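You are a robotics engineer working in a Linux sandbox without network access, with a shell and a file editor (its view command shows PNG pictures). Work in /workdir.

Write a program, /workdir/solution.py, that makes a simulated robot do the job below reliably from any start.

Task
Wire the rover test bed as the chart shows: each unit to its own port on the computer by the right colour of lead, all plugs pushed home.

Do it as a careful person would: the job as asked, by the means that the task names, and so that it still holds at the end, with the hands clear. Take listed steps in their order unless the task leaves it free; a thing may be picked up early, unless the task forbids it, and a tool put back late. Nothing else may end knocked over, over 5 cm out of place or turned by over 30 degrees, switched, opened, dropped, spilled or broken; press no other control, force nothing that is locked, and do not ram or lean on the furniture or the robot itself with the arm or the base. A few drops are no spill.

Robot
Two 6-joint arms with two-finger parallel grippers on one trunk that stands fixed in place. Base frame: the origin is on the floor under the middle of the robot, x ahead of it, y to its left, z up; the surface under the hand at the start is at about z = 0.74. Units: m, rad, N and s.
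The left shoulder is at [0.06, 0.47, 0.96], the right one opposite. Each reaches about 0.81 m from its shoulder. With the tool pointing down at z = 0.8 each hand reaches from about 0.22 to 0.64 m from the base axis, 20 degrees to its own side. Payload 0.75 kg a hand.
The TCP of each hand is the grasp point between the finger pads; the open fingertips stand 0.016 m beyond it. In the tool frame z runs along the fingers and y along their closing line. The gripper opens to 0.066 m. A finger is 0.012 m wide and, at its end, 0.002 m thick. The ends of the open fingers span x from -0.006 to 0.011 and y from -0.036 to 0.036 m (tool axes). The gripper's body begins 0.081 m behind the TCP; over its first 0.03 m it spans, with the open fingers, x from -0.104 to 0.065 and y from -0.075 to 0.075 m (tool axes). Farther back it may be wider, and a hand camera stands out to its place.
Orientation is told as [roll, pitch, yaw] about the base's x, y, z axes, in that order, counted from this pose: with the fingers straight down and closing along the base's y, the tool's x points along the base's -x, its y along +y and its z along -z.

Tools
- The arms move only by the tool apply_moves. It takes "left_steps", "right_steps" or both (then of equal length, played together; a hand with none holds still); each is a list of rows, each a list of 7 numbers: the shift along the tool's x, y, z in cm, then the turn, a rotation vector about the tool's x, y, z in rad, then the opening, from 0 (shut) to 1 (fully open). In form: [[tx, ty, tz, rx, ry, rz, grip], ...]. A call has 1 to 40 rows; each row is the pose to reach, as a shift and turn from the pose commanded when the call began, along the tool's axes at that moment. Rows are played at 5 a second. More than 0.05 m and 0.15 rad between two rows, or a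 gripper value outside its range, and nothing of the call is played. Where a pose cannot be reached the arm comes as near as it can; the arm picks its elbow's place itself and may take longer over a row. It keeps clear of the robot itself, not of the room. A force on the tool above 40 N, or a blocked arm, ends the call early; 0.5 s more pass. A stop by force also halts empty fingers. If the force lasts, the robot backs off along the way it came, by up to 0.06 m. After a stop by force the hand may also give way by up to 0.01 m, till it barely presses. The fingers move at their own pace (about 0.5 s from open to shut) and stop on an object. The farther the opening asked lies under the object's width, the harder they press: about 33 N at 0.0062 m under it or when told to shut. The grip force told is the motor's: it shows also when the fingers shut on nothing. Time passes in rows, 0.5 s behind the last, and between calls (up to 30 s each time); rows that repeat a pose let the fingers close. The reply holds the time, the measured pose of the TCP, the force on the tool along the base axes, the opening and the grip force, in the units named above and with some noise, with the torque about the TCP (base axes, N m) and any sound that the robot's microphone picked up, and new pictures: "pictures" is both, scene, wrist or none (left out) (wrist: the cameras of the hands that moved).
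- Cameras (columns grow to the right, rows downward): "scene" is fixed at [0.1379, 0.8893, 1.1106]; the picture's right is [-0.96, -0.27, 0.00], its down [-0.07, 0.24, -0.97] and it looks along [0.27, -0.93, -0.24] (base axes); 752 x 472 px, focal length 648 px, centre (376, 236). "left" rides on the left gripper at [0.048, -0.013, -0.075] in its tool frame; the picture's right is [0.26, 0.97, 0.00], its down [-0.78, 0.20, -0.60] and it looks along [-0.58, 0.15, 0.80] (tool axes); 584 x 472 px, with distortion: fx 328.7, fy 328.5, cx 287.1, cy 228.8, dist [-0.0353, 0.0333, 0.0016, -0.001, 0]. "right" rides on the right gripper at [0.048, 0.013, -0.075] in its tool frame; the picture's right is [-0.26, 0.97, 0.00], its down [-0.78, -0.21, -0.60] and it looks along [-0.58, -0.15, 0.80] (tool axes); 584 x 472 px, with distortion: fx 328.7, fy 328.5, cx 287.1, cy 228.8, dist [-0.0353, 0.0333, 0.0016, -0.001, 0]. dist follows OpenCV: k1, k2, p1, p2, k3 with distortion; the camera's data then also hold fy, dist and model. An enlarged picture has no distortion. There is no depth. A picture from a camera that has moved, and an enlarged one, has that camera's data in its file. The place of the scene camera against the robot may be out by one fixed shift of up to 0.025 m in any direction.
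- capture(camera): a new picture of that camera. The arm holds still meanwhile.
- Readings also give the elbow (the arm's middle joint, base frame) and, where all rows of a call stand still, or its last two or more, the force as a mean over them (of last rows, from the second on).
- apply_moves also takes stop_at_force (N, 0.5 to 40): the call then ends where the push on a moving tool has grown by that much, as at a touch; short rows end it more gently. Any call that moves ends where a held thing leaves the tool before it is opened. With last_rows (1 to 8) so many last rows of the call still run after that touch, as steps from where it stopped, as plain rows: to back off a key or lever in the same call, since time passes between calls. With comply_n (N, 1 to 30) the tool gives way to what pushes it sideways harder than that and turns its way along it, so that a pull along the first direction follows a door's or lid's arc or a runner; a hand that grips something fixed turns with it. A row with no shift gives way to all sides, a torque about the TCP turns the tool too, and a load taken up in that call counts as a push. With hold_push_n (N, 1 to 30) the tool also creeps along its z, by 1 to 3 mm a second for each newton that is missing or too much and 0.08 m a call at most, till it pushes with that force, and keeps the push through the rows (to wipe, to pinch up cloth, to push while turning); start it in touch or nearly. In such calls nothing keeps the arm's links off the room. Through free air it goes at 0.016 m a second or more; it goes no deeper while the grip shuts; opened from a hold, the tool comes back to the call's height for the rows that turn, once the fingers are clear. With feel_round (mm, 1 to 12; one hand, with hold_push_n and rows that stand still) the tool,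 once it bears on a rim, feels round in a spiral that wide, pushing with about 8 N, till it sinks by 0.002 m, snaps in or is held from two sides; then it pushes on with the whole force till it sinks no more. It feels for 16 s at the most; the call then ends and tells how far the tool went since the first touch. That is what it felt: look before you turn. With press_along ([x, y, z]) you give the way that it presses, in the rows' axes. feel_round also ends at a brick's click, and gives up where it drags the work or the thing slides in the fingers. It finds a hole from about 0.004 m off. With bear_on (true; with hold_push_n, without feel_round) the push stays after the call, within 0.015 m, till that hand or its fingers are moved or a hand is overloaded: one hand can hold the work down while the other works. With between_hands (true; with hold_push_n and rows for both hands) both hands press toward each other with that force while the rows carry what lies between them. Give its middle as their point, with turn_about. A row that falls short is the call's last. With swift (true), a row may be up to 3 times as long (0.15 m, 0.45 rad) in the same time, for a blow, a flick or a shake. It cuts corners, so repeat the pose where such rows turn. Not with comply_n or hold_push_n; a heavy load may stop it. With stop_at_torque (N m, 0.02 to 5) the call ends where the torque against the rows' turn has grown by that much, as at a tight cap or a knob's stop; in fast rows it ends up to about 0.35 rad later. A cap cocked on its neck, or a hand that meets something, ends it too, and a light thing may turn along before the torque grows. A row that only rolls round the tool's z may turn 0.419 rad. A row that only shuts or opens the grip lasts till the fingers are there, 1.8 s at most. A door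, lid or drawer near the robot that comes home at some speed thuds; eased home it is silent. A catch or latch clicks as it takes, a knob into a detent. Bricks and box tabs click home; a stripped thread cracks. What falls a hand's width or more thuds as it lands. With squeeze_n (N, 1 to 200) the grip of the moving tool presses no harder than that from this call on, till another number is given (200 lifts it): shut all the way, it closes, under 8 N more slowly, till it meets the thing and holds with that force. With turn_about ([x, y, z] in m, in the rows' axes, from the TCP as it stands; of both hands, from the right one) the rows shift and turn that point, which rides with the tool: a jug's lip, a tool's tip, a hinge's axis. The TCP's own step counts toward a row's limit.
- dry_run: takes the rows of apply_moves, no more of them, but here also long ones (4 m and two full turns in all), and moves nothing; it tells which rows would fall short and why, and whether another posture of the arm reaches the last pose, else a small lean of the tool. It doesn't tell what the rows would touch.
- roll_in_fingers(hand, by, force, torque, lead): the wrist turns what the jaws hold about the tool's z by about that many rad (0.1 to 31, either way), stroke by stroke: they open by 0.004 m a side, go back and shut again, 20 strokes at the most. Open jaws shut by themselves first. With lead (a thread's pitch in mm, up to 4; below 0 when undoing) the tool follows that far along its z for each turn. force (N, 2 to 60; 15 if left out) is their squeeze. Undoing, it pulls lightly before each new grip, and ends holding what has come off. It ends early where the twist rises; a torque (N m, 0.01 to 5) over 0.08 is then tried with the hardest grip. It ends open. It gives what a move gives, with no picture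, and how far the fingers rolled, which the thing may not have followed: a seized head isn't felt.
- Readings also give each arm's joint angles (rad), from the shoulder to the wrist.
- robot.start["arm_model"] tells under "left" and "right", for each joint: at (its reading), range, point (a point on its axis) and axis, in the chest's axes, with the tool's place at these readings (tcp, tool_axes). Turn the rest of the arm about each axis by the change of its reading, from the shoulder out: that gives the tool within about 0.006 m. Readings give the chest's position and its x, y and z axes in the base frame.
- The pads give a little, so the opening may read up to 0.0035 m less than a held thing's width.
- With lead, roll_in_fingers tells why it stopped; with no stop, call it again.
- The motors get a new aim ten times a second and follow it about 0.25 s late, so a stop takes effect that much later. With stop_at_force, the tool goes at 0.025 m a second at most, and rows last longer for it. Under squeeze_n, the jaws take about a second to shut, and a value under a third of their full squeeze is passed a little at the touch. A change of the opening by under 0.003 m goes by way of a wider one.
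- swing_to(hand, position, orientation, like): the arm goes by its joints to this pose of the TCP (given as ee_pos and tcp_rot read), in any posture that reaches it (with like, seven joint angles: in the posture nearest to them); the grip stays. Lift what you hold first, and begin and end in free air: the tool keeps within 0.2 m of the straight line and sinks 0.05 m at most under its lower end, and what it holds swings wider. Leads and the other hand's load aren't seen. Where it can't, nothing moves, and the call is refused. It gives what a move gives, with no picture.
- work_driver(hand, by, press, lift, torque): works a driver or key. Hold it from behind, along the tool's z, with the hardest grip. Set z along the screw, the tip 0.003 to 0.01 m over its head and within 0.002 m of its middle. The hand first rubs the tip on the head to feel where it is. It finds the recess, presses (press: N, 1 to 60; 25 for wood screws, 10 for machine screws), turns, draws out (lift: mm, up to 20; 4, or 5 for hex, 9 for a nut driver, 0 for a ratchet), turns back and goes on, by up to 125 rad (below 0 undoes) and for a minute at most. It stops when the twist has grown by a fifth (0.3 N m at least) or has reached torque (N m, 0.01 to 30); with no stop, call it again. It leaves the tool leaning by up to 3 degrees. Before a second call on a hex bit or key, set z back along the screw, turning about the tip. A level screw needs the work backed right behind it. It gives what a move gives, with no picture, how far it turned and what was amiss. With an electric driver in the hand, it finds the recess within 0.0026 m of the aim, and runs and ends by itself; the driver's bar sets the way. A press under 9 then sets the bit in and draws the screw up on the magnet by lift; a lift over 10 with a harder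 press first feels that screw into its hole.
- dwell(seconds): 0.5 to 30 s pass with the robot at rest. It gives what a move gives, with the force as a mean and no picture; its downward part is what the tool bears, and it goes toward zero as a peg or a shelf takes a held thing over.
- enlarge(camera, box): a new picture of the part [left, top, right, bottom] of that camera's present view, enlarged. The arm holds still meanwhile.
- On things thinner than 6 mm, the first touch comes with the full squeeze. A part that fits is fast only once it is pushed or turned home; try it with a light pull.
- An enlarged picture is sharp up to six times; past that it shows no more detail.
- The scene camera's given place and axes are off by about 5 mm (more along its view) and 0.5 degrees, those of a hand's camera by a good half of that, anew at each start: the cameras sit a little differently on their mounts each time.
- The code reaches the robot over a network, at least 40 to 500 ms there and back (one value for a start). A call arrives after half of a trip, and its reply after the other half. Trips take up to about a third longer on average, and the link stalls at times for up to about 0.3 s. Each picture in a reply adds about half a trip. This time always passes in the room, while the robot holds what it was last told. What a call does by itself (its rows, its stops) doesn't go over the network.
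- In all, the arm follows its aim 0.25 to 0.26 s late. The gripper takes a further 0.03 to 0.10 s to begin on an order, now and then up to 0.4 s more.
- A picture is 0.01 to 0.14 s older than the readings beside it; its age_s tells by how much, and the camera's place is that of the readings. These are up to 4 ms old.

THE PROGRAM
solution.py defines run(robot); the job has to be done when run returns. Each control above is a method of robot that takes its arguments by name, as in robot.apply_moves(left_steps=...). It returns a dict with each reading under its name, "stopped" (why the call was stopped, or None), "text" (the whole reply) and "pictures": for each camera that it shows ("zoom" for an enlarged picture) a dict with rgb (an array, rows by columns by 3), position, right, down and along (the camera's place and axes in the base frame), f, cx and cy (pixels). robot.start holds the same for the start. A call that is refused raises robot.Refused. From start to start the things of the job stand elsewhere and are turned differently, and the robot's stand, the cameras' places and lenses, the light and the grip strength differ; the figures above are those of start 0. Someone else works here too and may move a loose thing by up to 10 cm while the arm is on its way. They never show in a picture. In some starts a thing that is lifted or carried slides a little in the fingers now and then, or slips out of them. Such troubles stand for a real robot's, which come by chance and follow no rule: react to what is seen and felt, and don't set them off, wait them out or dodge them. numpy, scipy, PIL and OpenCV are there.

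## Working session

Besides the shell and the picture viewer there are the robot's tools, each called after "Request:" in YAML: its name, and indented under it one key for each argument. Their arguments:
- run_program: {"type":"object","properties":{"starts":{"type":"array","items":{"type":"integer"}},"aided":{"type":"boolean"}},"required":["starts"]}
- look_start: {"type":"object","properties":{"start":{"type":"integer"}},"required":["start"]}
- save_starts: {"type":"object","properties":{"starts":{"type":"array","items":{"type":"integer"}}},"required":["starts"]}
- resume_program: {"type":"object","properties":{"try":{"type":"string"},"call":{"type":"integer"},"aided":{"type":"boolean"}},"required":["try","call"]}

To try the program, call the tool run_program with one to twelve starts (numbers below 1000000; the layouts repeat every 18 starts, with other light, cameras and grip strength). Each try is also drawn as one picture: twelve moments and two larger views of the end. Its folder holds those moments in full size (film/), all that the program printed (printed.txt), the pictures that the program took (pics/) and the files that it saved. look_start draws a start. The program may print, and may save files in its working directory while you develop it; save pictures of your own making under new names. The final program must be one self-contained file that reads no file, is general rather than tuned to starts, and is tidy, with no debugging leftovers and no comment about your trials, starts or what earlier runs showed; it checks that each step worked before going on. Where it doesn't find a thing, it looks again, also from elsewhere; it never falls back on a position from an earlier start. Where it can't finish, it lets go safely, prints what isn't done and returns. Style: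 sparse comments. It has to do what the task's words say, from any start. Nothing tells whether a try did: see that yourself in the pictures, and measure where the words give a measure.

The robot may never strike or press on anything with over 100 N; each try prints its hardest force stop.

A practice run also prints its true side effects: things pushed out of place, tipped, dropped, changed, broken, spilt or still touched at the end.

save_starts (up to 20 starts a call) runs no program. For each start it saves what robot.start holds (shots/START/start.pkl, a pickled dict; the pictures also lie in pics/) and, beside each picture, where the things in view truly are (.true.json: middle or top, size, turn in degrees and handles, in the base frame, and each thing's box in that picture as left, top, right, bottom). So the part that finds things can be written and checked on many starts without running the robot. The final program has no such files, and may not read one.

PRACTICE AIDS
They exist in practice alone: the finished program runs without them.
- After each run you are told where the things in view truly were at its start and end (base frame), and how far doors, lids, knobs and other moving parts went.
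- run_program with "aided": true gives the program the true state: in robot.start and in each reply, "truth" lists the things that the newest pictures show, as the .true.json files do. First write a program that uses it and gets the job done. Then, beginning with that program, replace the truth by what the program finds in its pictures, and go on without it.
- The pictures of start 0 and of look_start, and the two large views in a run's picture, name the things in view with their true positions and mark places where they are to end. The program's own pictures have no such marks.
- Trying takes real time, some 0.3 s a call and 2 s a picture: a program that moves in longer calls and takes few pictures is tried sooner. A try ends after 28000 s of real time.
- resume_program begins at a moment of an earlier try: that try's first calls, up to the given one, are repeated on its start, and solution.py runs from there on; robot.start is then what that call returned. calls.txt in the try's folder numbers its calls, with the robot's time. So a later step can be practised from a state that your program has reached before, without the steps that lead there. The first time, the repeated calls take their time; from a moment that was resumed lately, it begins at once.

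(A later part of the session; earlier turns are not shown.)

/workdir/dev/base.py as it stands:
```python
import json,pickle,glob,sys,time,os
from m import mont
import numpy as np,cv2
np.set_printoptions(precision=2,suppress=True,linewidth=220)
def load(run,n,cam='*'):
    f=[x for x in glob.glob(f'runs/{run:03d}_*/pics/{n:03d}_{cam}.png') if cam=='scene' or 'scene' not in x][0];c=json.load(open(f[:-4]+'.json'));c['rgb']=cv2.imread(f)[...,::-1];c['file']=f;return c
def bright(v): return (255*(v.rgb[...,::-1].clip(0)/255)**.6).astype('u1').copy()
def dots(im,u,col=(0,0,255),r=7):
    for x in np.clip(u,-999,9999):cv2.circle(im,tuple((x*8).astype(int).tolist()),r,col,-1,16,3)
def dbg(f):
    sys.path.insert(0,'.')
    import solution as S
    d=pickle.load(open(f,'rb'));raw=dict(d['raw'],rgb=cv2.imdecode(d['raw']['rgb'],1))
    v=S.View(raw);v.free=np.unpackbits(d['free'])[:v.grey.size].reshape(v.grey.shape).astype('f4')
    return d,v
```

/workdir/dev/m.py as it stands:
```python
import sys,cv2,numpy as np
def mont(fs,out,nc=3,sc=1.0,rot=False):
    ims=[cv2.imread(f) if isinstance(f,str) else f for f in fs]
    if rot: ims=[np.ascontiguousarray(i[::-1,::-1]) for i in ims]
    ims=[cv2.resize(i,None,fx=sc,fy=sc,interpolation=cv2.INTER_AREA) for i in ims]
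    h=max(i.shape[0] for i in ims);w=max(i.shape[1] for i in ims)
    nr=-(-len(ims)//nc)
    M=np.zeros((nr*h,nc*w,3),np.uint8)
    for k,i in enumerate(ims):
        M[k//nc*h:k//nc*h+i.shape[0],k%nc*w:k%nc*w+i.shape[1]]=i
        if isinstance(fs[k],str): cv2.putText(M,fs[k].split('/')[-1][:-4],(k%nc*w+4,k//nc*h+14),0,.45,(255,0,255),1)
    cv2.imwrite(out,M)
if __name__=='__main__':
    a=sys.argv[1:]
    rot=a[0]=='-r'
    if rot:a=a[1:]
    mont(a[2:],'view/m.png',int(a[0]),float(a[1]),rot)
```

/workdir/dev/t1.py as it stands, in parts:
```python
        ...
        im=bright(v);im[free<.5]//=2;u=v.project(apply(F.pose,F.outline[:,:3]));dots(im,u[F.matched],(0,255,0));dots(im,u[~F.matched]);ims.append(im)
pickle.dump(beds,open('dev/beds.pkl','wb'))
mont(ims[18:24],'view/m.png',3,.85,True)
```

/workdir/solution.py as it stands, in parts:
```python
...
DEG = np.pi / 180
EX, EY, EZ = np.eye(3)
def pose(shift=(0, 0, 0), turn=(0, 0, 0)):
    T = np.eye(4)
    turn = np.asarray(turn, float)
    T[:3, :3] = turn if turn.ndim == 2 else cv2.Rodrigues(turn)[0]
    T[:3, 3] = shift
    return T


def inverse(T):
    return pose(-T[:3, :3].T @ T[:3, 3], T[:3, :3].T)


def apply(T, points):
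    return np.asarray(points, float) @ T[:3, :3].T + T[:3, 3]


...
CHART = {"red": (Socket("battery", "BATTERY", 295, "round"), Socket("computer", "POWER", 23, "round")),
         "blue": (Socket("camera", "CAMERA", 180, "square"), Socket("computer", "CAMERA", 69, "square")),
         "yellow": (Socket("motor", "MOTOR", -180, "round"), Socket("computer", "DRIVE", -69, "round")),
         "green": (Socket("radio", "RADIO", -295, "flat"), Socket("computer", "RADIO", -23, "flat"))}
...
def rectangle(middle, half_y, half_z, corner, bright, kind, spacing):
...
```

Request:
run_program:
  starts: [0,1,3]
  aided: true

```text
start 0: the program ran to its end; ended at 158 s after 125 calls; force stops 1, the hardest at 40 N; side effects: none; picture: runs/013_start0/film.png
truly, at the start (base frame, m): blue lead middle [0.254, -0.024, 0.746]; blue plug middle [0.343, 0.059, 0.747], turned -80.0 degrees; blue plug middle [0.367, -0.069, 0.747], turned -79.0 degrees; red lead middle [0.314, 0.267, 0.743]; red plug middle [0.426, 0.31, 0.747], turned -102.0 degrees; red plug middle [0.399, 0.183, 0.747], turned -102.0 degrees; green lead middle [0.324, -0.081, 0.743]; green plug middle [0.431, -0.028, 0.747], turned -97.0 degrees; green plug middle [0.416, -0.157, 0.747], turned -97.0 degrees; yellow lead middle [0.261, 0.072, 0.743]; yellow plug middle [0.358, 0.142, 0.747], turned -87.0 degrees; yellow plug middle [0.364, 0.012, 0.747], turned -87.0 degrees
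truly, at the end (base frame, m): blue lead middle [0.254, -0.024, 0.746]; blue plug middle [0.343, 0.059, 0.747], turned -80.0 degrees; blue plug middle [0.367, -0.069, 0.747], turned -79.0 degrees; red lead middle [0.344, 0.308, 0.75]; red plug middle [0.466, 0.375, 0.778], turned -90.0 degrees; red plug middle [0.401, 0.184, 0.747], turned -120.0 degrees; green lead middle [0.324, -0.081, 0.743]; green plug middle [0.431, -0.028, 0.747], turned -97.0 degrees; green plug middle [0.416, -0.157, 0.747], turned -97.0 degrees; yellow lead middle [0.261, 0.072, 0.743]; yellow plug middle [0.358, 0.142, 0.747], turned -87.0 degrees; yellow plug middle [0.364, 0.012, 0.747], turned -87.0 degrees; wiring chart middle [0.733, 0.111, 0.873], turned -93.0 degrees
 [-5.0, 1.3, 4.8] None {}
 settle 5 [ 0.43 -0.07 -0.05]
 0 3 0 [ -2.12 296.69  38.38] [-3.1, 0.6, 2.4] None {}
 6 3 0 [  2.88 299.27  37.99] [-5.7, 1.3, 1.1] None {}
 settle 4 [0.33 0.38 0.42]
 0 -4 0 [  0.78 290.89  41.1 ] [-3.6, 0.9, 2.0] None {}
 6 -4 0 [  4.58 294.39  39.05] [-7.1, 2.0, 2.5] None {}
 settle 2 [-0.82 -0.28  0.01]
 0 0 1 [ -1.39 294.8   40.38] [-4.4, 0.6, 1.9] None {}
 6 0 1 [  4.2  294.67  39.03] [-6.3, 0.0, 3.4] None {}
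 settle 1 [0.91 0.   0.03]
 0 0 -2 [  0.68 295.23  38.73] [-3.1, 1.5, 1.8] None {}
 6 0 -2 [  5.44 294.48  38.72] [-8.1, 1.4, 4.6] None {}
 settle 4 [-0.58 -0.23 -0.05]
 0 0 2 [ -1.23 294.62  41.23] [-3.4, 1.0, 1.5] None {}
 6 0 2 [  3.3  296.61  39.48] [-7.5, 0.9, 1.7] None {}
 settle 3 [-0.18 -0.11 -0.44]
 0 0 -3 [  1.43 296.49  38.62] [-3.0, 0.3, 3.3] None {}
 6 0 -3 [  5.36 294.52  38.47] [-9.9, 1.4, 7.4] None {}
 settle 4 [-0.87 -0.19 -0.35]
 0 0 3 [ -0.97 295.08  41.2 ] [-3.5, 0.9, 1.5] None {}
 6 0 3 [  3.95 294.85  40.33] [-5.5, 0.9, 2.0] None {}
 settle 5 [-1.11  1.38 -0.71]
 0 0 -4 [ -2.09 295.87  35.41] [-2.2, 2.0, 1.7] None {}
 6 0 -4 [  3.1  295.43  34.83] [-5.4, 0.2, 1.4] None {}
 settle 5 [-1.44 -0.76 -1.01]
 -5 [  3.2  294.41  39.41] [-4.6, 1.0, 2.9] None {}
 0 [  6.96 294.48  39.19] [-8.1, 0.4, 6.4] None {}
 3 [  7.86 294.37  38.85] [-14.8, 2.3, 11.9] None {}
 6 [ 12.38 294.42  38.75] [-17.6, 1.9, 11.9] None {'heard': 'snap'}
 9 [ 12.55 294.38  38.33] [-22.6, 1.7, 16.2] None {}
 12 [ 12.97 293.94  37.5 ] [-29.2, 2.8, 20.0] None {}
 15 [ 12.61 294.17  36.65] [-4.8, -0.2, 6.5] stopped in row 8 (left hand): the force on the tool passed its limit at 40 N (the readings are from after the stop); the commanded pose is now the measured one {'stops so far': '1, the hardest at 40 N', 'stopped in row 8 (left hand)': 'the force on the tool passed its limit at 40 N (the readings are from after the stop); the commanded pose is now the measured one'}
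 5 [ 12.5  294.09  37.02] [2.2, -1.6, -0.5] None {'stops so far': '1, the hardest at 40 N'}
 0 [ 12.11 293.97  37.3 ] [15.1, -2.3, -11.2] None {'stops so far': '1, the hardest at 40 N'}
 -4 [  9.02 294.39  37.28] [14.6, -3.9, -15.4] None {'stops so far': '1, the hardest at 40 N'}
#9 bed left 1 51 0.91 [-0.04  0.68 -0.28] [ 0.22 -0.07 -0.11]
#10 held 37 1.00 [-13.62  -0.26  -2.33] in bed [ -2.23 294.95  38.71  -0.06  -3.29   0.06] [14.6, -3.9, -15.4]
#11 bed left 1 138 0.82 [-0.34  0.31  0.53] [ 0.1  -0.07 -0.19]
#12 plug red 106 1.00 [-3.35  0.17 -2.27  0.06 -1.56  0.03]

start 1: the program ran to its end; ended at 133 s after 105 calls; force stops 0; side effects: none; picture: runs/013_start1/film.png
truly, at the start (base frame, m): blue lead middle [0.299, -0.107, 0.744]; blue plug middle [0.361, -0.003, 0.747], turned -61.0 degrees; blue plug middle [0.421, -0.119, 0.747], turned -65.0 degrees; red lead middle [0.305, 0.34, 0.743]; red plug middle [0.425, 0.344, 0.747], turned -121.0 degrees; red plug middle [0.358, 0.233, 0.747], turned -121.0 degrees; green lead middle [0.334, -0.118, 0.743]; green plug middle [0.441, -0.055, 0.747], turned -92.0 degrees; green plug middle [0.425, -0.187, 0.747], turned -88.0 degrees; yellow lead middle [0.334, 0.144, 0.743]; yellow plug middle [0.425, 0.23, 0.747], turned -83.0 degrees; yellow plug middle [0.44, 0.1, 0.747], turned -83.0 degrees
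truly, at the end (base frame, m): blue lead middle [0.303, -0.111, 0.744]; blue plug middle [0.361, -0.003, 0.747], turned -62.0 degrees; blue plug middle [0.422, -0.12, 0.747], turned -59.0 degrees; red lead middle [0.305, 0.34, 0.743]; red plug middle [0.425, 0.344, 0.747], turned -121.0 degrees; red plug middle [0.358, 0.233, 0.747], turned -121.0 degrees; green lead middle [0.395, -0.187, 0.751]; green plug middle [0.444, -0.059, 0.747], turned -58.0 degrees; green plug middle [0.519, -0.265, 0.779], turned -90.0 degrees; yellow lead middle [0.334, 0.144, 0.743]; yellow plug middle [0.425, 0.23, 0.747], turned -83.0 degrees; yellow plug middle [0.44, 0.1, 0.747], turned -83.0 degrees; wiring chart middle [0.78, 0.074, 0.873], turned -83.0 degrees
.05]
#8 held 35 1.00 [-16.32   0.48  -0.89] in bed [ -19.31 -294.75   39.56   -0.06   -0.34    0.39] [4.3, 2.0, -1.5]
 settle 3 [-0.06 -0.24 -0.47]
 0 1.20 0 [  -0.93 -294.11   38.81] [-5.2, -2.1, 0.9] None {}
 6 1.20 0 [   3.11 -293.32   39.17] [-6.1, -1.5, 1.1] None {}
 settle 2 [ 0.05  0.02 -0.3 ]
 0 -2 0 [  -1.35 -297.06   40.91] [-5.0, -2.2, 1.7] None {}
 6 -2 0 [   3.46 -296.39   38.97] [-6.3, -2.1, 0.4] None {}
 settle 2 [0.1  0.06 0.49]
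 0 3 0 [  -0.11 -291.43   40.1 ] [-4.9, -2.1, 1.1] None {}
 6 3 0 [   3.33 -292.59   38.59] [-8.7, -3.6, 2.2] None {}
 settle 2 [ 0.63  0.12 -0.22]
 0 -4 0 [   1.7  -297.53   42.42] [-4.7, -2.4, 0.6] None {}
 6 -4 0 [   3.47 -297.48   39.18] [-7.3, -2.5, 3.8] None {}
 settle 0 [-1.06  0.19 -0.47]
 0 0 1 [   2.14 -294.58   42.88] [-5.2, -2.0, 2.5] None {}
 6 0 1 [   4.63 -294.1    40.14] [-8.7, -3.4, 2.4] None {}
 settle 2 [ 1.25 -0.16  0.37]
 0 0 -2 [  -0.72 -294.56   38.54] [-5.7, -3.1, 2.4] None {}
 6 0 -2 [   5.13 -294.05   39.8 ] [-9.2, -4.9, 5.1] None {}
 settle 0 [0.06 0.   0.13]
 0 0 2 [   0.23 -295.57   41.87] [-4.6, -2.1, 1.5] None {}
 6 0 2 [   5.17 -295.19   40.76] [-8.3, -2.1, 2.5] None {}
 settle 2 [ 0.4  -0.12  0.45]
 0 0 -3 [   0.34 -294.34   36.9 ] [-5.2, -2.3, 1.7] None {}
 6 0 -3 [   3.6  -293.62   35.8 ] [-9.4, -3.2, 2.2] None {}
 settle 2 [0.57 0.29 0.44]
 0 0 3 [  -0.49 -294.43   44.83] [-4.4, -2.6, 1.3] None {}
 6 0 3 [   4.15 -294.66   42.46] [-5.6, -2.2, 1.9] None {}
 settle 5 [ 0.07 -0.26 -0.14]
 0 0 -4 [  -0.81 -294.87   37.45] [-4.0, -1.5, 0.8] None {}
 6 0 -4 [   3.77 -294.67   34.88] [-7.6, -2.5, 1.5] None {}
 settle 5 [-0.48 -0.45 -0.42]
 -5 [   4.21 -293.86   39.69] [-7.5, -2.0, 4.4] None {}
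 0 [   5.17 -293.97   39.73] [-15.4, -4.5, 8.5] None {}
 3 [   9.35 -294.65   40.18] [-12.2, -4.9, 9.1] None {}
 6 [  10.67 -294.59   40.15] [-15.1, -6.0, 7.5] None {}
 9 [  12.84 -294.89   38.48] [-16.7, -4.5, 10.6] None {'heard': 'snap'}
 12 [  13.49 -295.     37.22] [-22.6, -7.5, 14.0] None {}
 15 [  14.02 -295.21   36.65] [-26.5, -8.5, 15.9] None {}
 5 [  13.2  -294.48   37.08] [1.1, 1.1, -1.1] None {}
 0 [  12.77 -294.4    37.16] [9.5, 4.3, -7.4] None {}
 -4 [  11.41 -294.92   37.14] [15.2, 7.0, -10.3] None {}
#9 bed right 1 49 0.80 [0. 0. 0.] [0. 0. 0.]
#10 held 37 1.00 [-15.48   0.55  -1.27] in bed [   1.42 -295.02   38.55   -0.01   -4.61    0.39] [15.2, 7.0, -10.3]
#11 bed right 3 124 0.70 [-0.75 -0.61 -0.26] [-0.18  0.1  -0.05]
#12 plug green 113 1.00 [ 0.83 -0.53 -2.67 -1.88 -2.23 -0.3 ]

start 3: the program ran to its end; ended at 138 s after 101 calls; force stops 0; side effects: none; picture: runs/013_start3/film.png
truly, at the start (base frame, m): blue lead middle [0.357, 0.023, 0.743]; blue plug middle [0.455, 0.093, 0.747], turned -87.0 degrees; blue plug middle [0.462, -0.037, 0.747], turned -87.0 degrees; red lead middle [0.266, 0.374, 0.743]; red plug middle [0.344, 0.47, 0.747], turned -64.0 degrees; red plug middle [0.368, 0.365, 0.747], turned -57.0 degrees; green lead middle [0.25, -0.004, 0.742]; green plug middle [0.361, 0.04, 0.747], turned -102.0 degrees; green plug middle [0.335, -0.087, 0.747], turned -101.0 degrees; yellow lead middle [0.348, 0.252, 0.743]; yellow plug middle [0.461, 0.302, 0.747], turned -92.0 degrees; yellow plug middle [0.434, 0.179, 0.747], turned -96.0 degrees
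truly, at the end (base frame, m): blue lead middle [0.417, 0.187, 0.755]; blue plug middle [0.519, 0.31, 0.781], turned -89.0 degrees; blue plug middle [0.445, 0.014, 0.747], turned -152.0 degrees; red lead middle [0.266, 0.374, 0.743]; red plug middle [0.344, 0.47, 0.747], turned -64.0 degrees; red plug middle [0.368, 0.365, 0.747], turned -57.0 degrees; green lead middle [0.284, 0.048, 0.743]; green plug middle [0.403, 0.146, 0.748], turned -76.0 degrees; green plug middle [0.337, -0.086, 0.747], turned -123.0 degrees; yellow lead middle [0.348, 0.252, 0.743]; yellow plug middle [0.461, 0.302, 0.747], turned -92.0 degrees; yellow plug middle [0.434, 0.179, 0.747], turned -97.0 degrees; wiring chart middle [0.763, 0.147, 0.873], turned -91.0 degrees
.4 ] [4.2, -3.2, -4.5]
 settle 2 [0.05 0.24 0.3 ]
#7 bed left 1 56 0.84 [-0.21  0.03 -0.04] [ 0.09 -0.15 -0.1 ]
#8 held 27 1.00 [-15.95  -0.33   0.1 ] in bed [-23.23 180.27  40.36   0.06  -0.21   0.13] [-3.0, 1.1, 1.2]
 settle 2 [-0.7  -0.17 -0.46]
 0 1.20 0 [  0.16 184.    40.44] [-4.7, 2.1, 1.8] None {}
 6 1.20 0 [  4.77 180.89  38.99] [-4.3, 1.7, 3.6] None {}
 settle 1 [0.76 0.38 0.43]
 0 -2 0 [ -0.01 178.11  38.9 ] [-4.7, 2.1, 1.8] None {}
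 6 -2 0 [  3.36 177.59  38.22] [-7.8, 1.2, 1.9] None {}
 settle 2 [-0.24  0.45  0.06]
 0 3 0 [ -0.1  183.17  40.77] [-3.1, 1.0, 2.3] None {}
 6 3 0 [  3.3  182.92  38.13] [-6.9, 1.9, 2.6] None {}
 settle 4 [ 0.09 -0.09  0.31]
 0 -4 0 [  0.39 176.28  40.16] [-5.2, 1.9, 2.0] None {}
 6 -4 0 [  3.35 174.84  38.04] [-8.5, 2.3, 3.0] None {}
 settle 0 [-0.98  0.17  0.22]
 0 0 1 [ -0.11 180.04  40.54] [-4.6, 1.8, 2.3] None {}
 6 0 1 [  4.93 179.7   39.87] [-5.9, 2.0, 1.2] None {}
 settle 0 [-1.16  0.04 -0.04]
 0 0 -2 [  0.11 179.75  37.98] [-5.1, 2.2, 1.6] None {}
 6 0 -2 [  4.61 179.74  37.49] [-9.0, 2.4, 5.4] None {}
 settle 5 [0.74 0.78 0.54]
 0 0 2 [  0.8  180.29  41.12] [-4.2, 2.2, 2.4] None {}
 6 0 2 [  4.23 180.45  40.61] [-4.8, 1.8, 1.6] None {}
 settle 0 [-1.02  0.31 -0.04]
 0 0 -3 [  0.32 179.45  36.41] [-5.6, 1.2, 1.6] None {}
 6 0 -3 [  3.25 177.53  35.03] [-8.8, 2.3, 2.9] None {}
 settle 5 [ 1.37 -1.59  1.53]
 0 0 3 [ -1.02 179.65  42.31] [-4.1, 2.4, 2.5] None {}
 6 0 3 [  4.68 180.59  42.03] [-5.0, 1.4, 2.1] None {}
 settle 2 [ 0.06  0.02 -0.32]
 0 0 -4 [  0.26 179.81  36.48] [-4.4, 1.7, 2.7] None {}
 6 0 -4 [  3.72 178.71  35.41] [-9.2, 2.5, 5.2] None {}
 settle 2 [-1.05  0.44  0.34]
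 -5 [  5.2 179.6  39.5] [-10.8, 3.8, 4.7] None {}
 0 [  9.04 179.94  34.54] [-11.9, 3.3, 5.1] None {}
 3 [ 11.11 179.95  35.26] [-8.1, 2.4, -2.3] None {}
 6 [ 13.53 179.86  35.45] [-17.9, 4.2, 6.9] None {}
 9 [ 15.57 179.72  35.19] [-18.9, 4.8, 10.2] None {}
 12 [ 17.8  179.98  35.62] [-23.7, 5.1, 10.8] None {'heard': 'snap'}
 15 [ 21.14 179.76  35.09] [-25.6, 6.4, 9.5] None {}
 5 [ 21.02 179.92  36.31] [8.5, -3.1, -11.2] None {}
 0 [ 19.21 179.97  39.14] [14.7, -5.5, -14.8] None {}
 -4 [ 17.19 180.59  40.69] [16.8, -6.5, -13.7] None {}
#9 bed left 1 54 0.92 [-0.27  0.03 -0.16] [-0.34  0.24  0.31]
#10 held 24 1.00 [-14.79  -0.67   0.12] in bed [  2.68 181.06  39.31   0.1    3.     0.8 ] [16.8, -6.5, -13.7]
#11 bed left 3 147 0.65 [-0.33  0.21 -0.14] [ 0.21  0.11 -0.08]
#12 plug blue 108 1.00 [-0.79  0.46 -1.69  0.23  1.72  1.16]
```

```bash
cd /workdir; for s in 0 1 3; do grep -v settle runs/013_start$s/printed.txt | sed 's/None {}//' | sed -n '6,29p'; done
```

```text
#5 bed left 1 65 0.96 [-2.14  0.94 -1.23] [ 0.16 -0.09  0.55]
#6 held 32 1.00 [-15.03  -0.52  -1.22] in bed [-37.55 296.2   39.33  -0.21   0.09   1.03] [-1.2, 0.0, -0.2]
#7 bed left 1 58 0.91 [-0.6   0.46 -0.19] [-0.07  0.01  0.22]
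#8 held 34 1.00 [-14.69  -0.42  -1.38] in bed [-20.32 296.22  39.73   0.47   0.19   0.09] [-1.3, -1.0, -0.1]
 0 1.20 0 [ -1.37 296.28  38.93] [-3.1, 0.6, 1.7] 
 6 1.20 0 [  4.57 294.92  38.83] [-6.9, 0.7, 3.8] 
 0 -2 0 [ -1.89 293.89  39.28] [-4.0, 0.0, 2.4] 
 6 -2 0 [  4.   294.56  38.99] [-5.0, 1.3, 4.8] 
 0 3 0 [ -2.12 296.69  38.38] [-3.1, 0.6, 2.4] 
 6 3 0 [  2.88 299.27  37.99] [-5.7, 1.3, 1.1] 
 0 -4 0 [  0.78 290.89  41.1 ] [-3.6, 0.9, 2.0] 
 6 -4 0 [  4.58 294.39  39.05] [-7.1, 2.0, 2.5] 
 0 0 1 [ -1.39 294.8   40.38] [-4.4, 0.6, 1.9] 
 6 0 1 [  4.2  294.67  39.03] [-6.3, 0.0, 3.4] 
 0 0 -2 [  0.68 295.23  38.73] [-3.1, 1.5, 1.8] 
 6 0 -2 [  5.44 294.48  38.72] [-8.1, 1.4, 4.6] 
 0 0 2 [ -1.23 294.62  41.23] [-3.4, 1.0, 1.5] 
 6 0 2 [  3.3  296.61  39.48] [-7.5, 0.9, 1.7] 
 0 0 -3 [  1.43 296.49  38.62] [-3.0, 0.3, 3.3] 
 6 0 -3 [  5.36 294.52  38.47] [-9.9, 1.4, 7.4] 
 0 0 3 [ -0.97 295.08  41.2 ] [-3.5, 0.9, 1.5] 
 6 0 3 [  3.95 294.85  40.33] [-5.5, 0.9, 2.0] 
 0 0 -4 [ -2.09 295.87  35.41] [-2.2, 2.0, 1.7] 
 6 0 -4 [  3.1  295.43  34.83] [-5.4, 0.2, 1.4] 
#5 bed right 1 75 0.96 [-0.22 -0.5  -0.65] [-0.15  0.03 -0.07]
#6 held 34 1.00 [-16.34   0.52  -0.85] in bed [ -34.68 -296.02   37.42   -0.36    0.32    0.55] [-4.3, -2.1, 1.9]
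#7 bed right 1 61 0.91 [ 0.01 -0.13 -0.11] [ 0.04  0.01 -0.05]
#8 held 35 1.00 [-16.32   0.48  -0.89] in bed [ -19.31 -294.75   39.56   -0.06   -0.34    0.39] [4.3, 2.0, -1.5]
 0 1.20 0 [  -0.93 -294.11   38.81] [-5.2, -2.1, 0.9] 
 6 1.20 0 [   3.11 -293.32   39.17] [-6.1, -1.5, 1.1] 
 0 -2 0 [  -1.35 -297.06   40.91] [-5.0, -2.2, 1.7] 
 6 -2 0 [   3.46 -296.39   38.97] [-6.3, -2.1, 0.4] 
 0 3 0 [  -0.11 -291.43   40.1 ] [-4.9, -2.1, 1.1] 
 6 3 0 [   3.33 -292.59   38.59] [-8.7, -3.6, 2.2] 
 0 -4 0 [   1.7  -297.53   42.42] [-4.7, -2.4, 0.6] 
 6 -4 0 [   3.47 -297.48   39.18] [-7.3, -2.5, 3.8] 
 0 0 1 [   2.14 -294.58   42.88] [-5.2, -2.0, 2.5] 
 6 0 1 [   4.63 -294.1    40.14] [-8.7, -3.4, 2.4] 
 0 0 -2 [  -0.72 -294.56   38.54] [-5.7, -3.1, 2.4] 
 6 0 -2 [   5.13 -294.05   39.8 ] [-9.2, -4.9, 5.1] 
 0 0 2 [   0.23 -295.57   41.87] [-4.6, -2.1, 1.5] 
 6 0 2 [   5.17 -295.19   40.76] [-8.3, -2.1, 2.5] 
 0 0 -3 [   0.34 -294.34   36.9 ] [-5.2, -2.3, 1.7] 
 6 0 -3 [   3.6  -293.62   35.8 ] [-9.4, -3.2, 2.2] 
 0 0 3 [  -0.49 -294.43   44.83] [-4.4, -2.6, 1.3] 
 6 0 3 [   4.15 -294.66   42.46] [-5.6, -2.2, 1.9] 
 0 0 -4 [  -0.81 -294.87   37.45] [-4.0, -1.5, 0.8] 
 6 0 -4 [   3.77 -294.67   34.88] [-7.6, -2.5, 1.5] 
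#5 bed left 1 60 0.87 [-0.01  0.76 -0.33] [ 0.05 -0.14  0.21]
#6 held 26 1.00 [-16.07  -0.31   0.13] in bed [-38.34 177.55  41.44  -0.45   0.38   0.4 ] [4.2, -3.2, -4.5]
#7 bed left 1 56 0.84 [-0.21  0.03 -0.04] [ 0.09 -0.15 -0.1 ]
#8 held 27 1.00 [-15.95  -0.33   0.1 ] in bed [-23.23 180.27  40.36   0.06  -0.21   0.13] [-3.0, 1.1, 1.2]
 0 1.20 0 [  0.16 184.    40.44] [-4.7, 2.1, 1.8] 
 6 1.20 0 [  4.77 180.89  38.99] [-4.3, 1.7, 3.6] 
 0 -2 0 [ -0.01 178.11  38.9 ] [-4.7, 2.1, 1.8] 
 6 -2 0 [  3.36 177.59  38.22] [-7.8, 1.2, 1.9] 
 0 3 0 [ -0.1  183.17  40.77] [-3.1, 1.0, 2.3] 
 6 3 0 [  3.3  182.92  38.13] [-6.9, 1.9, 2.6] 
 0 -4 0 [  0.39 176.28  40.16] [-5.2, 1.9, 2.0] 
 6 -4 0 [  3.35 174.84  38.04] [-8.5, 2.3, 3.0] 
 0 0 1 [ -0.11 180.04  40.54] [-4.6, 1.8, 2.3] 
 6 0 1 [  4.93 179.7   39.87] [-5.9, 2.0, 1.2] 
 0 0 -2 [  0.11 179.75  37.98] [-5.1, 2.2, 1.6] 
 6 0 -2 [  4.61 179.74  37.49] [-9.0, 2.4, 5.4] 
 0 0 2 [  0.8  180.29  41.12] [-4.2, 2.2, 2.4] 
 6 0 2 [  4.23 180.45  40.61] [-4.8, 1.8, 1.6] 
 0 0 -3 [  0.32 179.45  36.41] [-5.6, 1.2, 1.6] 
 6 0 -3 [  3.25 177.53  35.03] [-8.8, 2.3, 2.9] 
 0 0 3 [ -1.02 179.65  42.31] [-4.1, 2.4, 2.5] 
 6 0 3 [  4.68 180.59  42.03] [-5.0, 1.4, 2.1] 
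 0 0 -4 [  0.26 179.81  36.48] [-4.4, 1.7, 2.7] 
 6 0 -4 [  3.72 178.71  35.41] [-9.2, 2.5, 5.2] 
```

```bash
cd /workdir; ls runs/013_start3/film; tail -22 runs/013_start3/calls.txt | tr '\n' ';'; python3 dev/m.py 2 1 $(ls runs/013_start3/film/* | tail -5 | head -4)
```

```text
00_0s.png
01_12s.png
02_24s.png
03_41s.png
04_52s.png
05_63s.png
06_74s.png
07_86s.png
08_97s.png
09_116s.png
10_130s.png
11_138s.png
80 107.0 s apply_moves;81 108.2 s apply_moves;82 110.0 s apply_moves;83 111.6 s apply_moves;84 112.6 s apply_moves;85 113.6 s apply_moves;86 115.8 s apply_moves;87 117.5 s apply_moves;88 119.3 s apply_moves;89 121.1 s apply_moves;90 123.0 s apply_moves;91 125.0 s apply_moves;92 127.0 s apply_moves;93 128.5 s apply_moves;94 130.3 s apply_moves;95 132.3 s apply_moves;96 132.4 s enlarge;97 134.0 s apply_moves;98 136.0 s apply_moves;99 137.0 s apply_moves;100 137.1 s enlarge;101 137.6 s enlarge;
```

View /workdir/view/m.png

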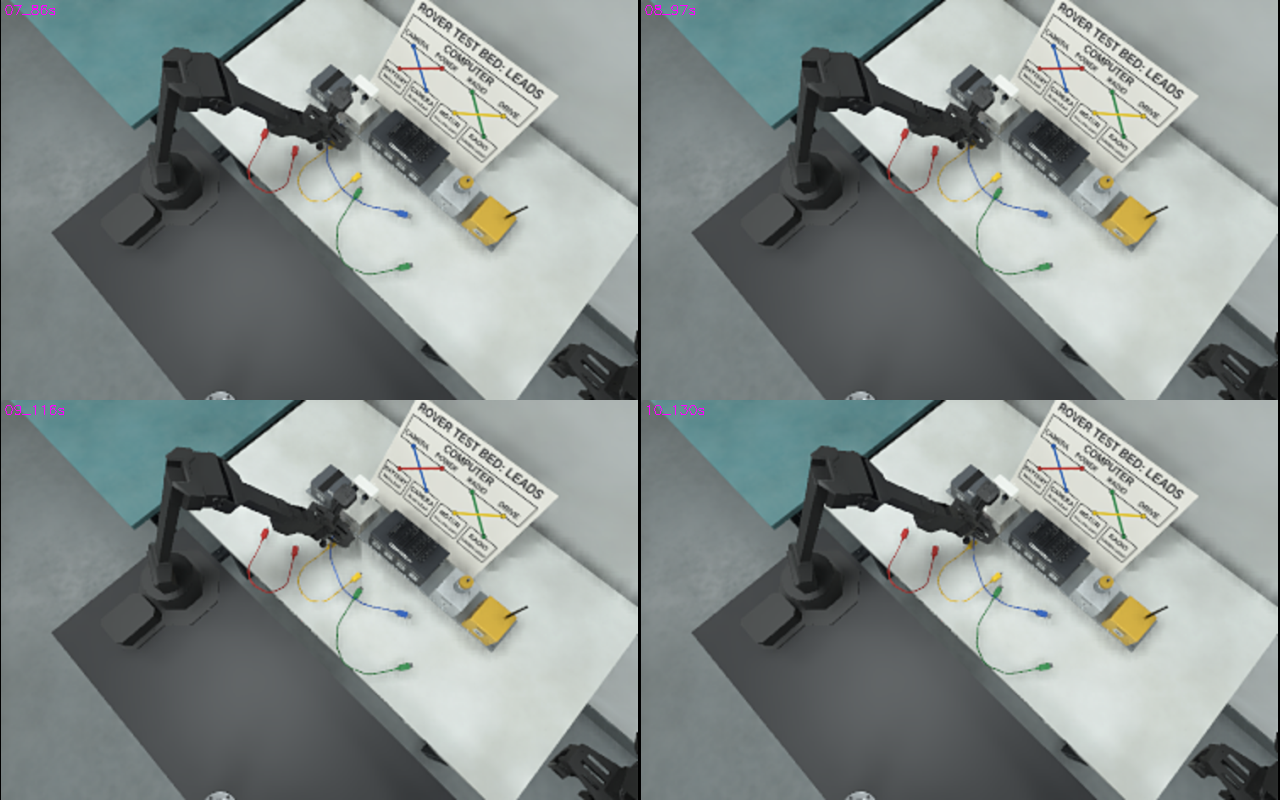

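```bash
cd /workdir; cat > dev/an14.py <<'E'
from base import *
sys.path.insert(0,'.')
from solution import *
B=pickle.load(open('dev/beds.pkl','rb'))
COL=dict(red=(0,0,220),blue=(220,80,0),green=(0,160,0),yellow=(0,190,220))
ims=[];LAY={}
for s in range(18):
    T=(B[s,'left'][0]+B[s,'right'][0])/2;bed=pose((T[0,3],T[1,3],740))
    th={}
    for f in glob.glob(f'shots/{s}/**/*.true.json',recursive=True):
        j=json.load(open(f));j=j if isinstance(j,list) else j.get('things',j)
        for t in j:
            if 'plug' in t['name']:th[tuple(t['centre'])]=t
    im=np.full((230,600,3),255,'u1');px=lambda p:(int(300-p[1]/2),int(310-p[0]/2))
    for c,pair in CHART.items():
        for k in pair:cv2.circle(im,px(apply(bed,(8,k.y,0))),5,COL[c],-1)
    cv2.line(im,px(apply(bed,(0,360,0))),px(apply(bed,(0,-360,0))),(0,0,0))
    LAY[s]=bed,{}
    for c in COL:
        P=[pose(np.array(t['centre'])*1e3,(t['yaw']+90)*DEG*EZ)@pose(16*EX) for t in th.values() if t['name'].startswith(c)]
        LAY[s][1][c]=[inverse(bed)@p for p in P]
        for p in P:cv2.line(im,px(p[:3,3]),px(apply(p,(-28,0,0))),COL[c],7)
        if len(P)==2:
            a,b,c2,d=apply(P[0],(-40,0,0)),apply(P[0],(-205,0,0)),apply(P[1],(-205,0,0)),apply(P[1],(-40,0,0));t=np.linspace(0,1,30)[:,None]
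            cv2.polylines(im,[np.array([px(p) for p in a*(1-t)**3+3*b*t*(1-t)**2+3*c2*t*t*(1-t)+d*t**3])],False,COL[c],2)
    cv2.line(im,(300,220),(300,230),(0,0,0));cv2.rectangle(im,(0,0),(599,229),(150,)*3)
    cv2.putText(im,str(s),(5,20),0,.6,(0,0,0));ims.append(im)
mont(ims,'view/m.png',3,.9);pickle.dump(LAY,open('dev/lay.pkl','wb'))
E
python3 dev/an14.py
```

```text
(no output)
```

View /workdir/view/m.png

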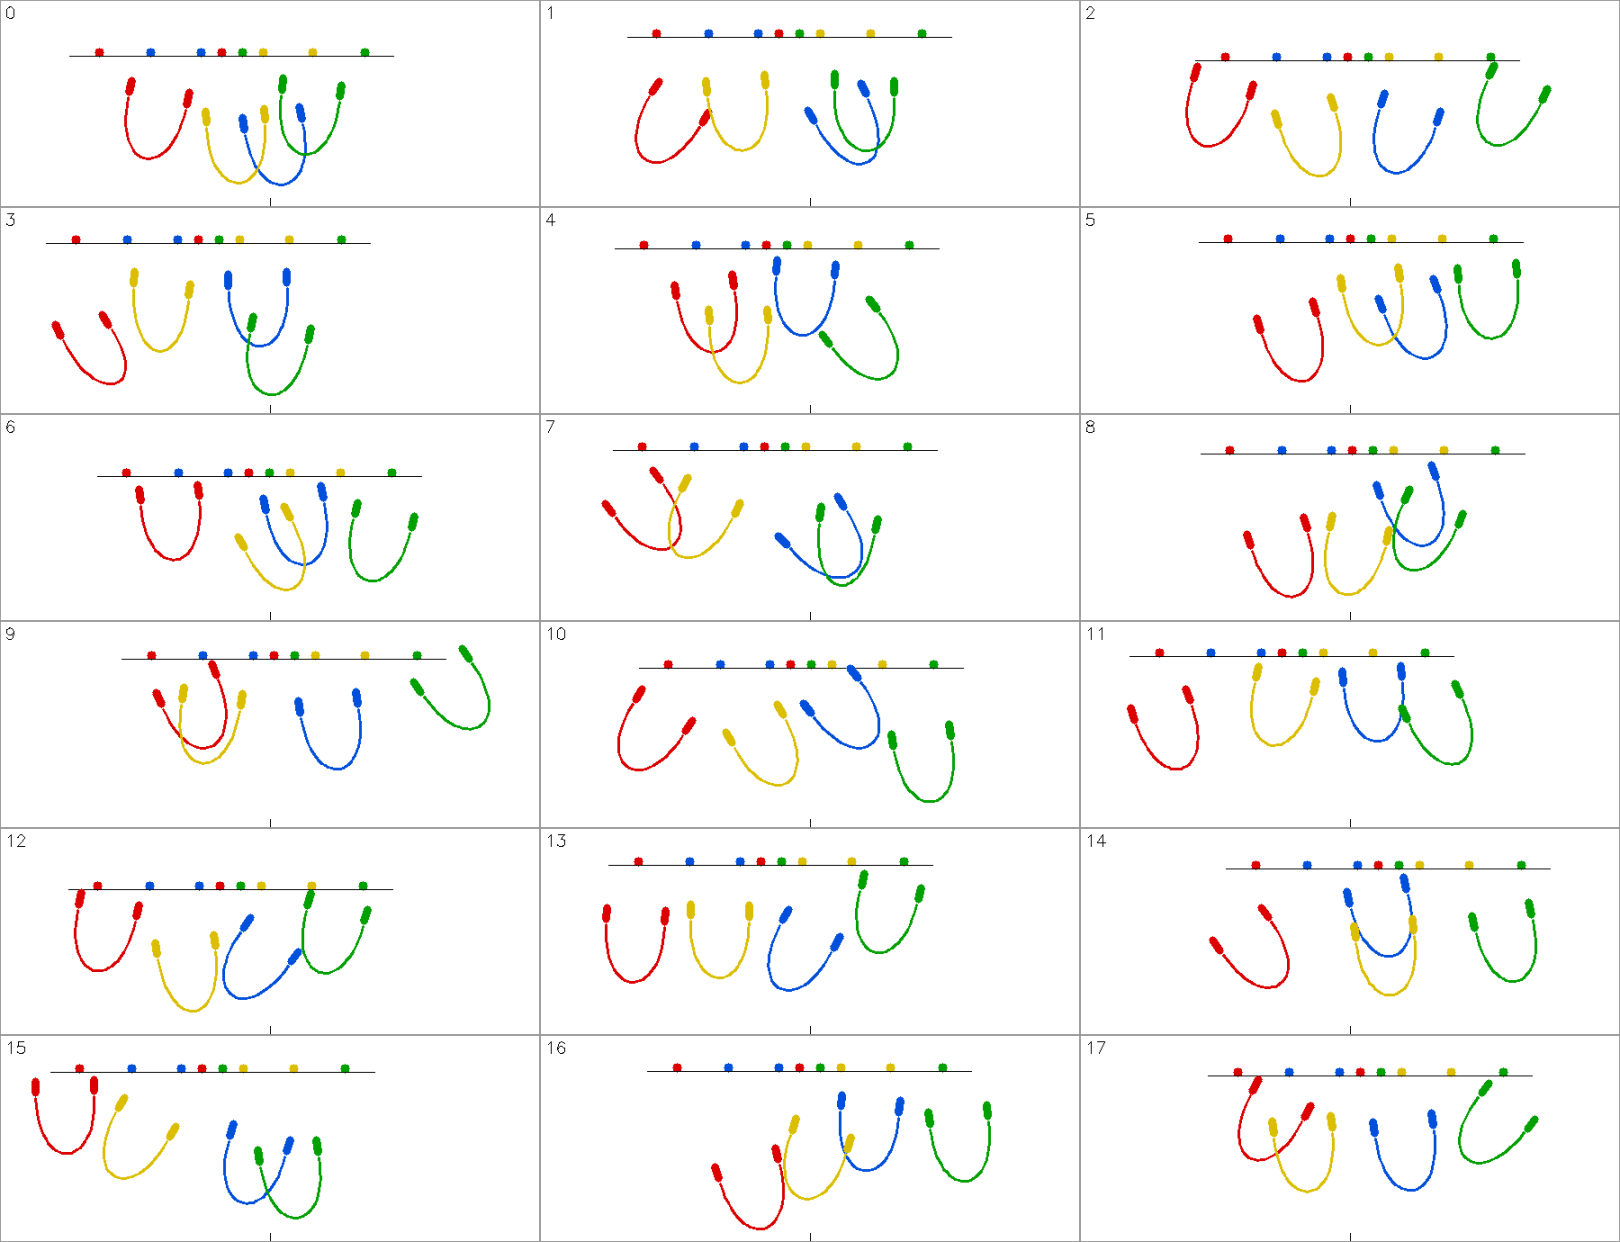

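```bash
cd /workdir; ls shots/10 shots/10/pics; python3 dev/m.py -r 3 1 shots/10/pics/*left.png shots/10/pics/*right.png shots/2/pics/*right.png; python3 - <<'E'
import pickle,numpy as np
for s in (0,2,10):
    st=pickle.load(open(f'shots/{s}/start.pkl','rb'))
    print(st['left_ee_pos'],st['right_ee_pos'],st['chest position'])
print(st['arm_model']['left'])
E
```

```text
shots/10:
pics
start.pkl

shots/10/pics:
000_left.json
000_left.png
000_left.true.json
000_right.json
000_right.png
000_right.true.json
000_scene.json
000_scene.png
000_scene.true.json
[0.3253, 0.2638, 1.1013] [0.2869, -0.0241, 1.0327] [0.0001, -0.0, 0.9601]
[0.3383, 0.1021, 0.9888] [0.3256, -0.1368, 1.0386] [0.0, 0.0, 0.96]
[0.3144, 0.1634, 1.09] [0.2717, -0.0985, 1.066] [0.0002, -0.0, 0.96]
{'at': [0.87773, 0.15691, 0.00017, 1.27112, 0.00087, 1.73503, 0.87546], 'range': [[-3.05433, 3.05433], [-1.81514, 1.22173], [0.0, 0.0], [0.03491, 3.10669], [-3.05433, 3.05433], [-1.8326, 2.19911], [-3.05433, 3.05433]], 'point': [[0.06, 0.47, -0.0481], [0.06, 0.47, 0.0], [0.06, 0.47, 0.0], [0.1275, 0.3887, 0.287], [0.254, 0.2364, 0.3155], [0.3173, 0.1602, 0.3297], [0.3158, 0.1619, 0.225]], 'axis': [[0.0, 0.0, -1.0], [0.7693, 0.6389, 0.0], [0.0, 0.0, 0.0], [0.7693, 0.6389, 0.0], [-0.6324, 0.7615, -0.1423], [0.7694, 0.6388, -0.0008], [0.0143, -0.016, 0.9998]], 'slides': [False, False, False, False, False, False, False], 'tcp': [0.3145, 0.1634, 0.13], 'tool_axes': [[-0.9999, 0.0015, 0.0135], [0.0017, 0.9999, 0.0159], [-0.0135, 0.016, -0.9998]]}
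```

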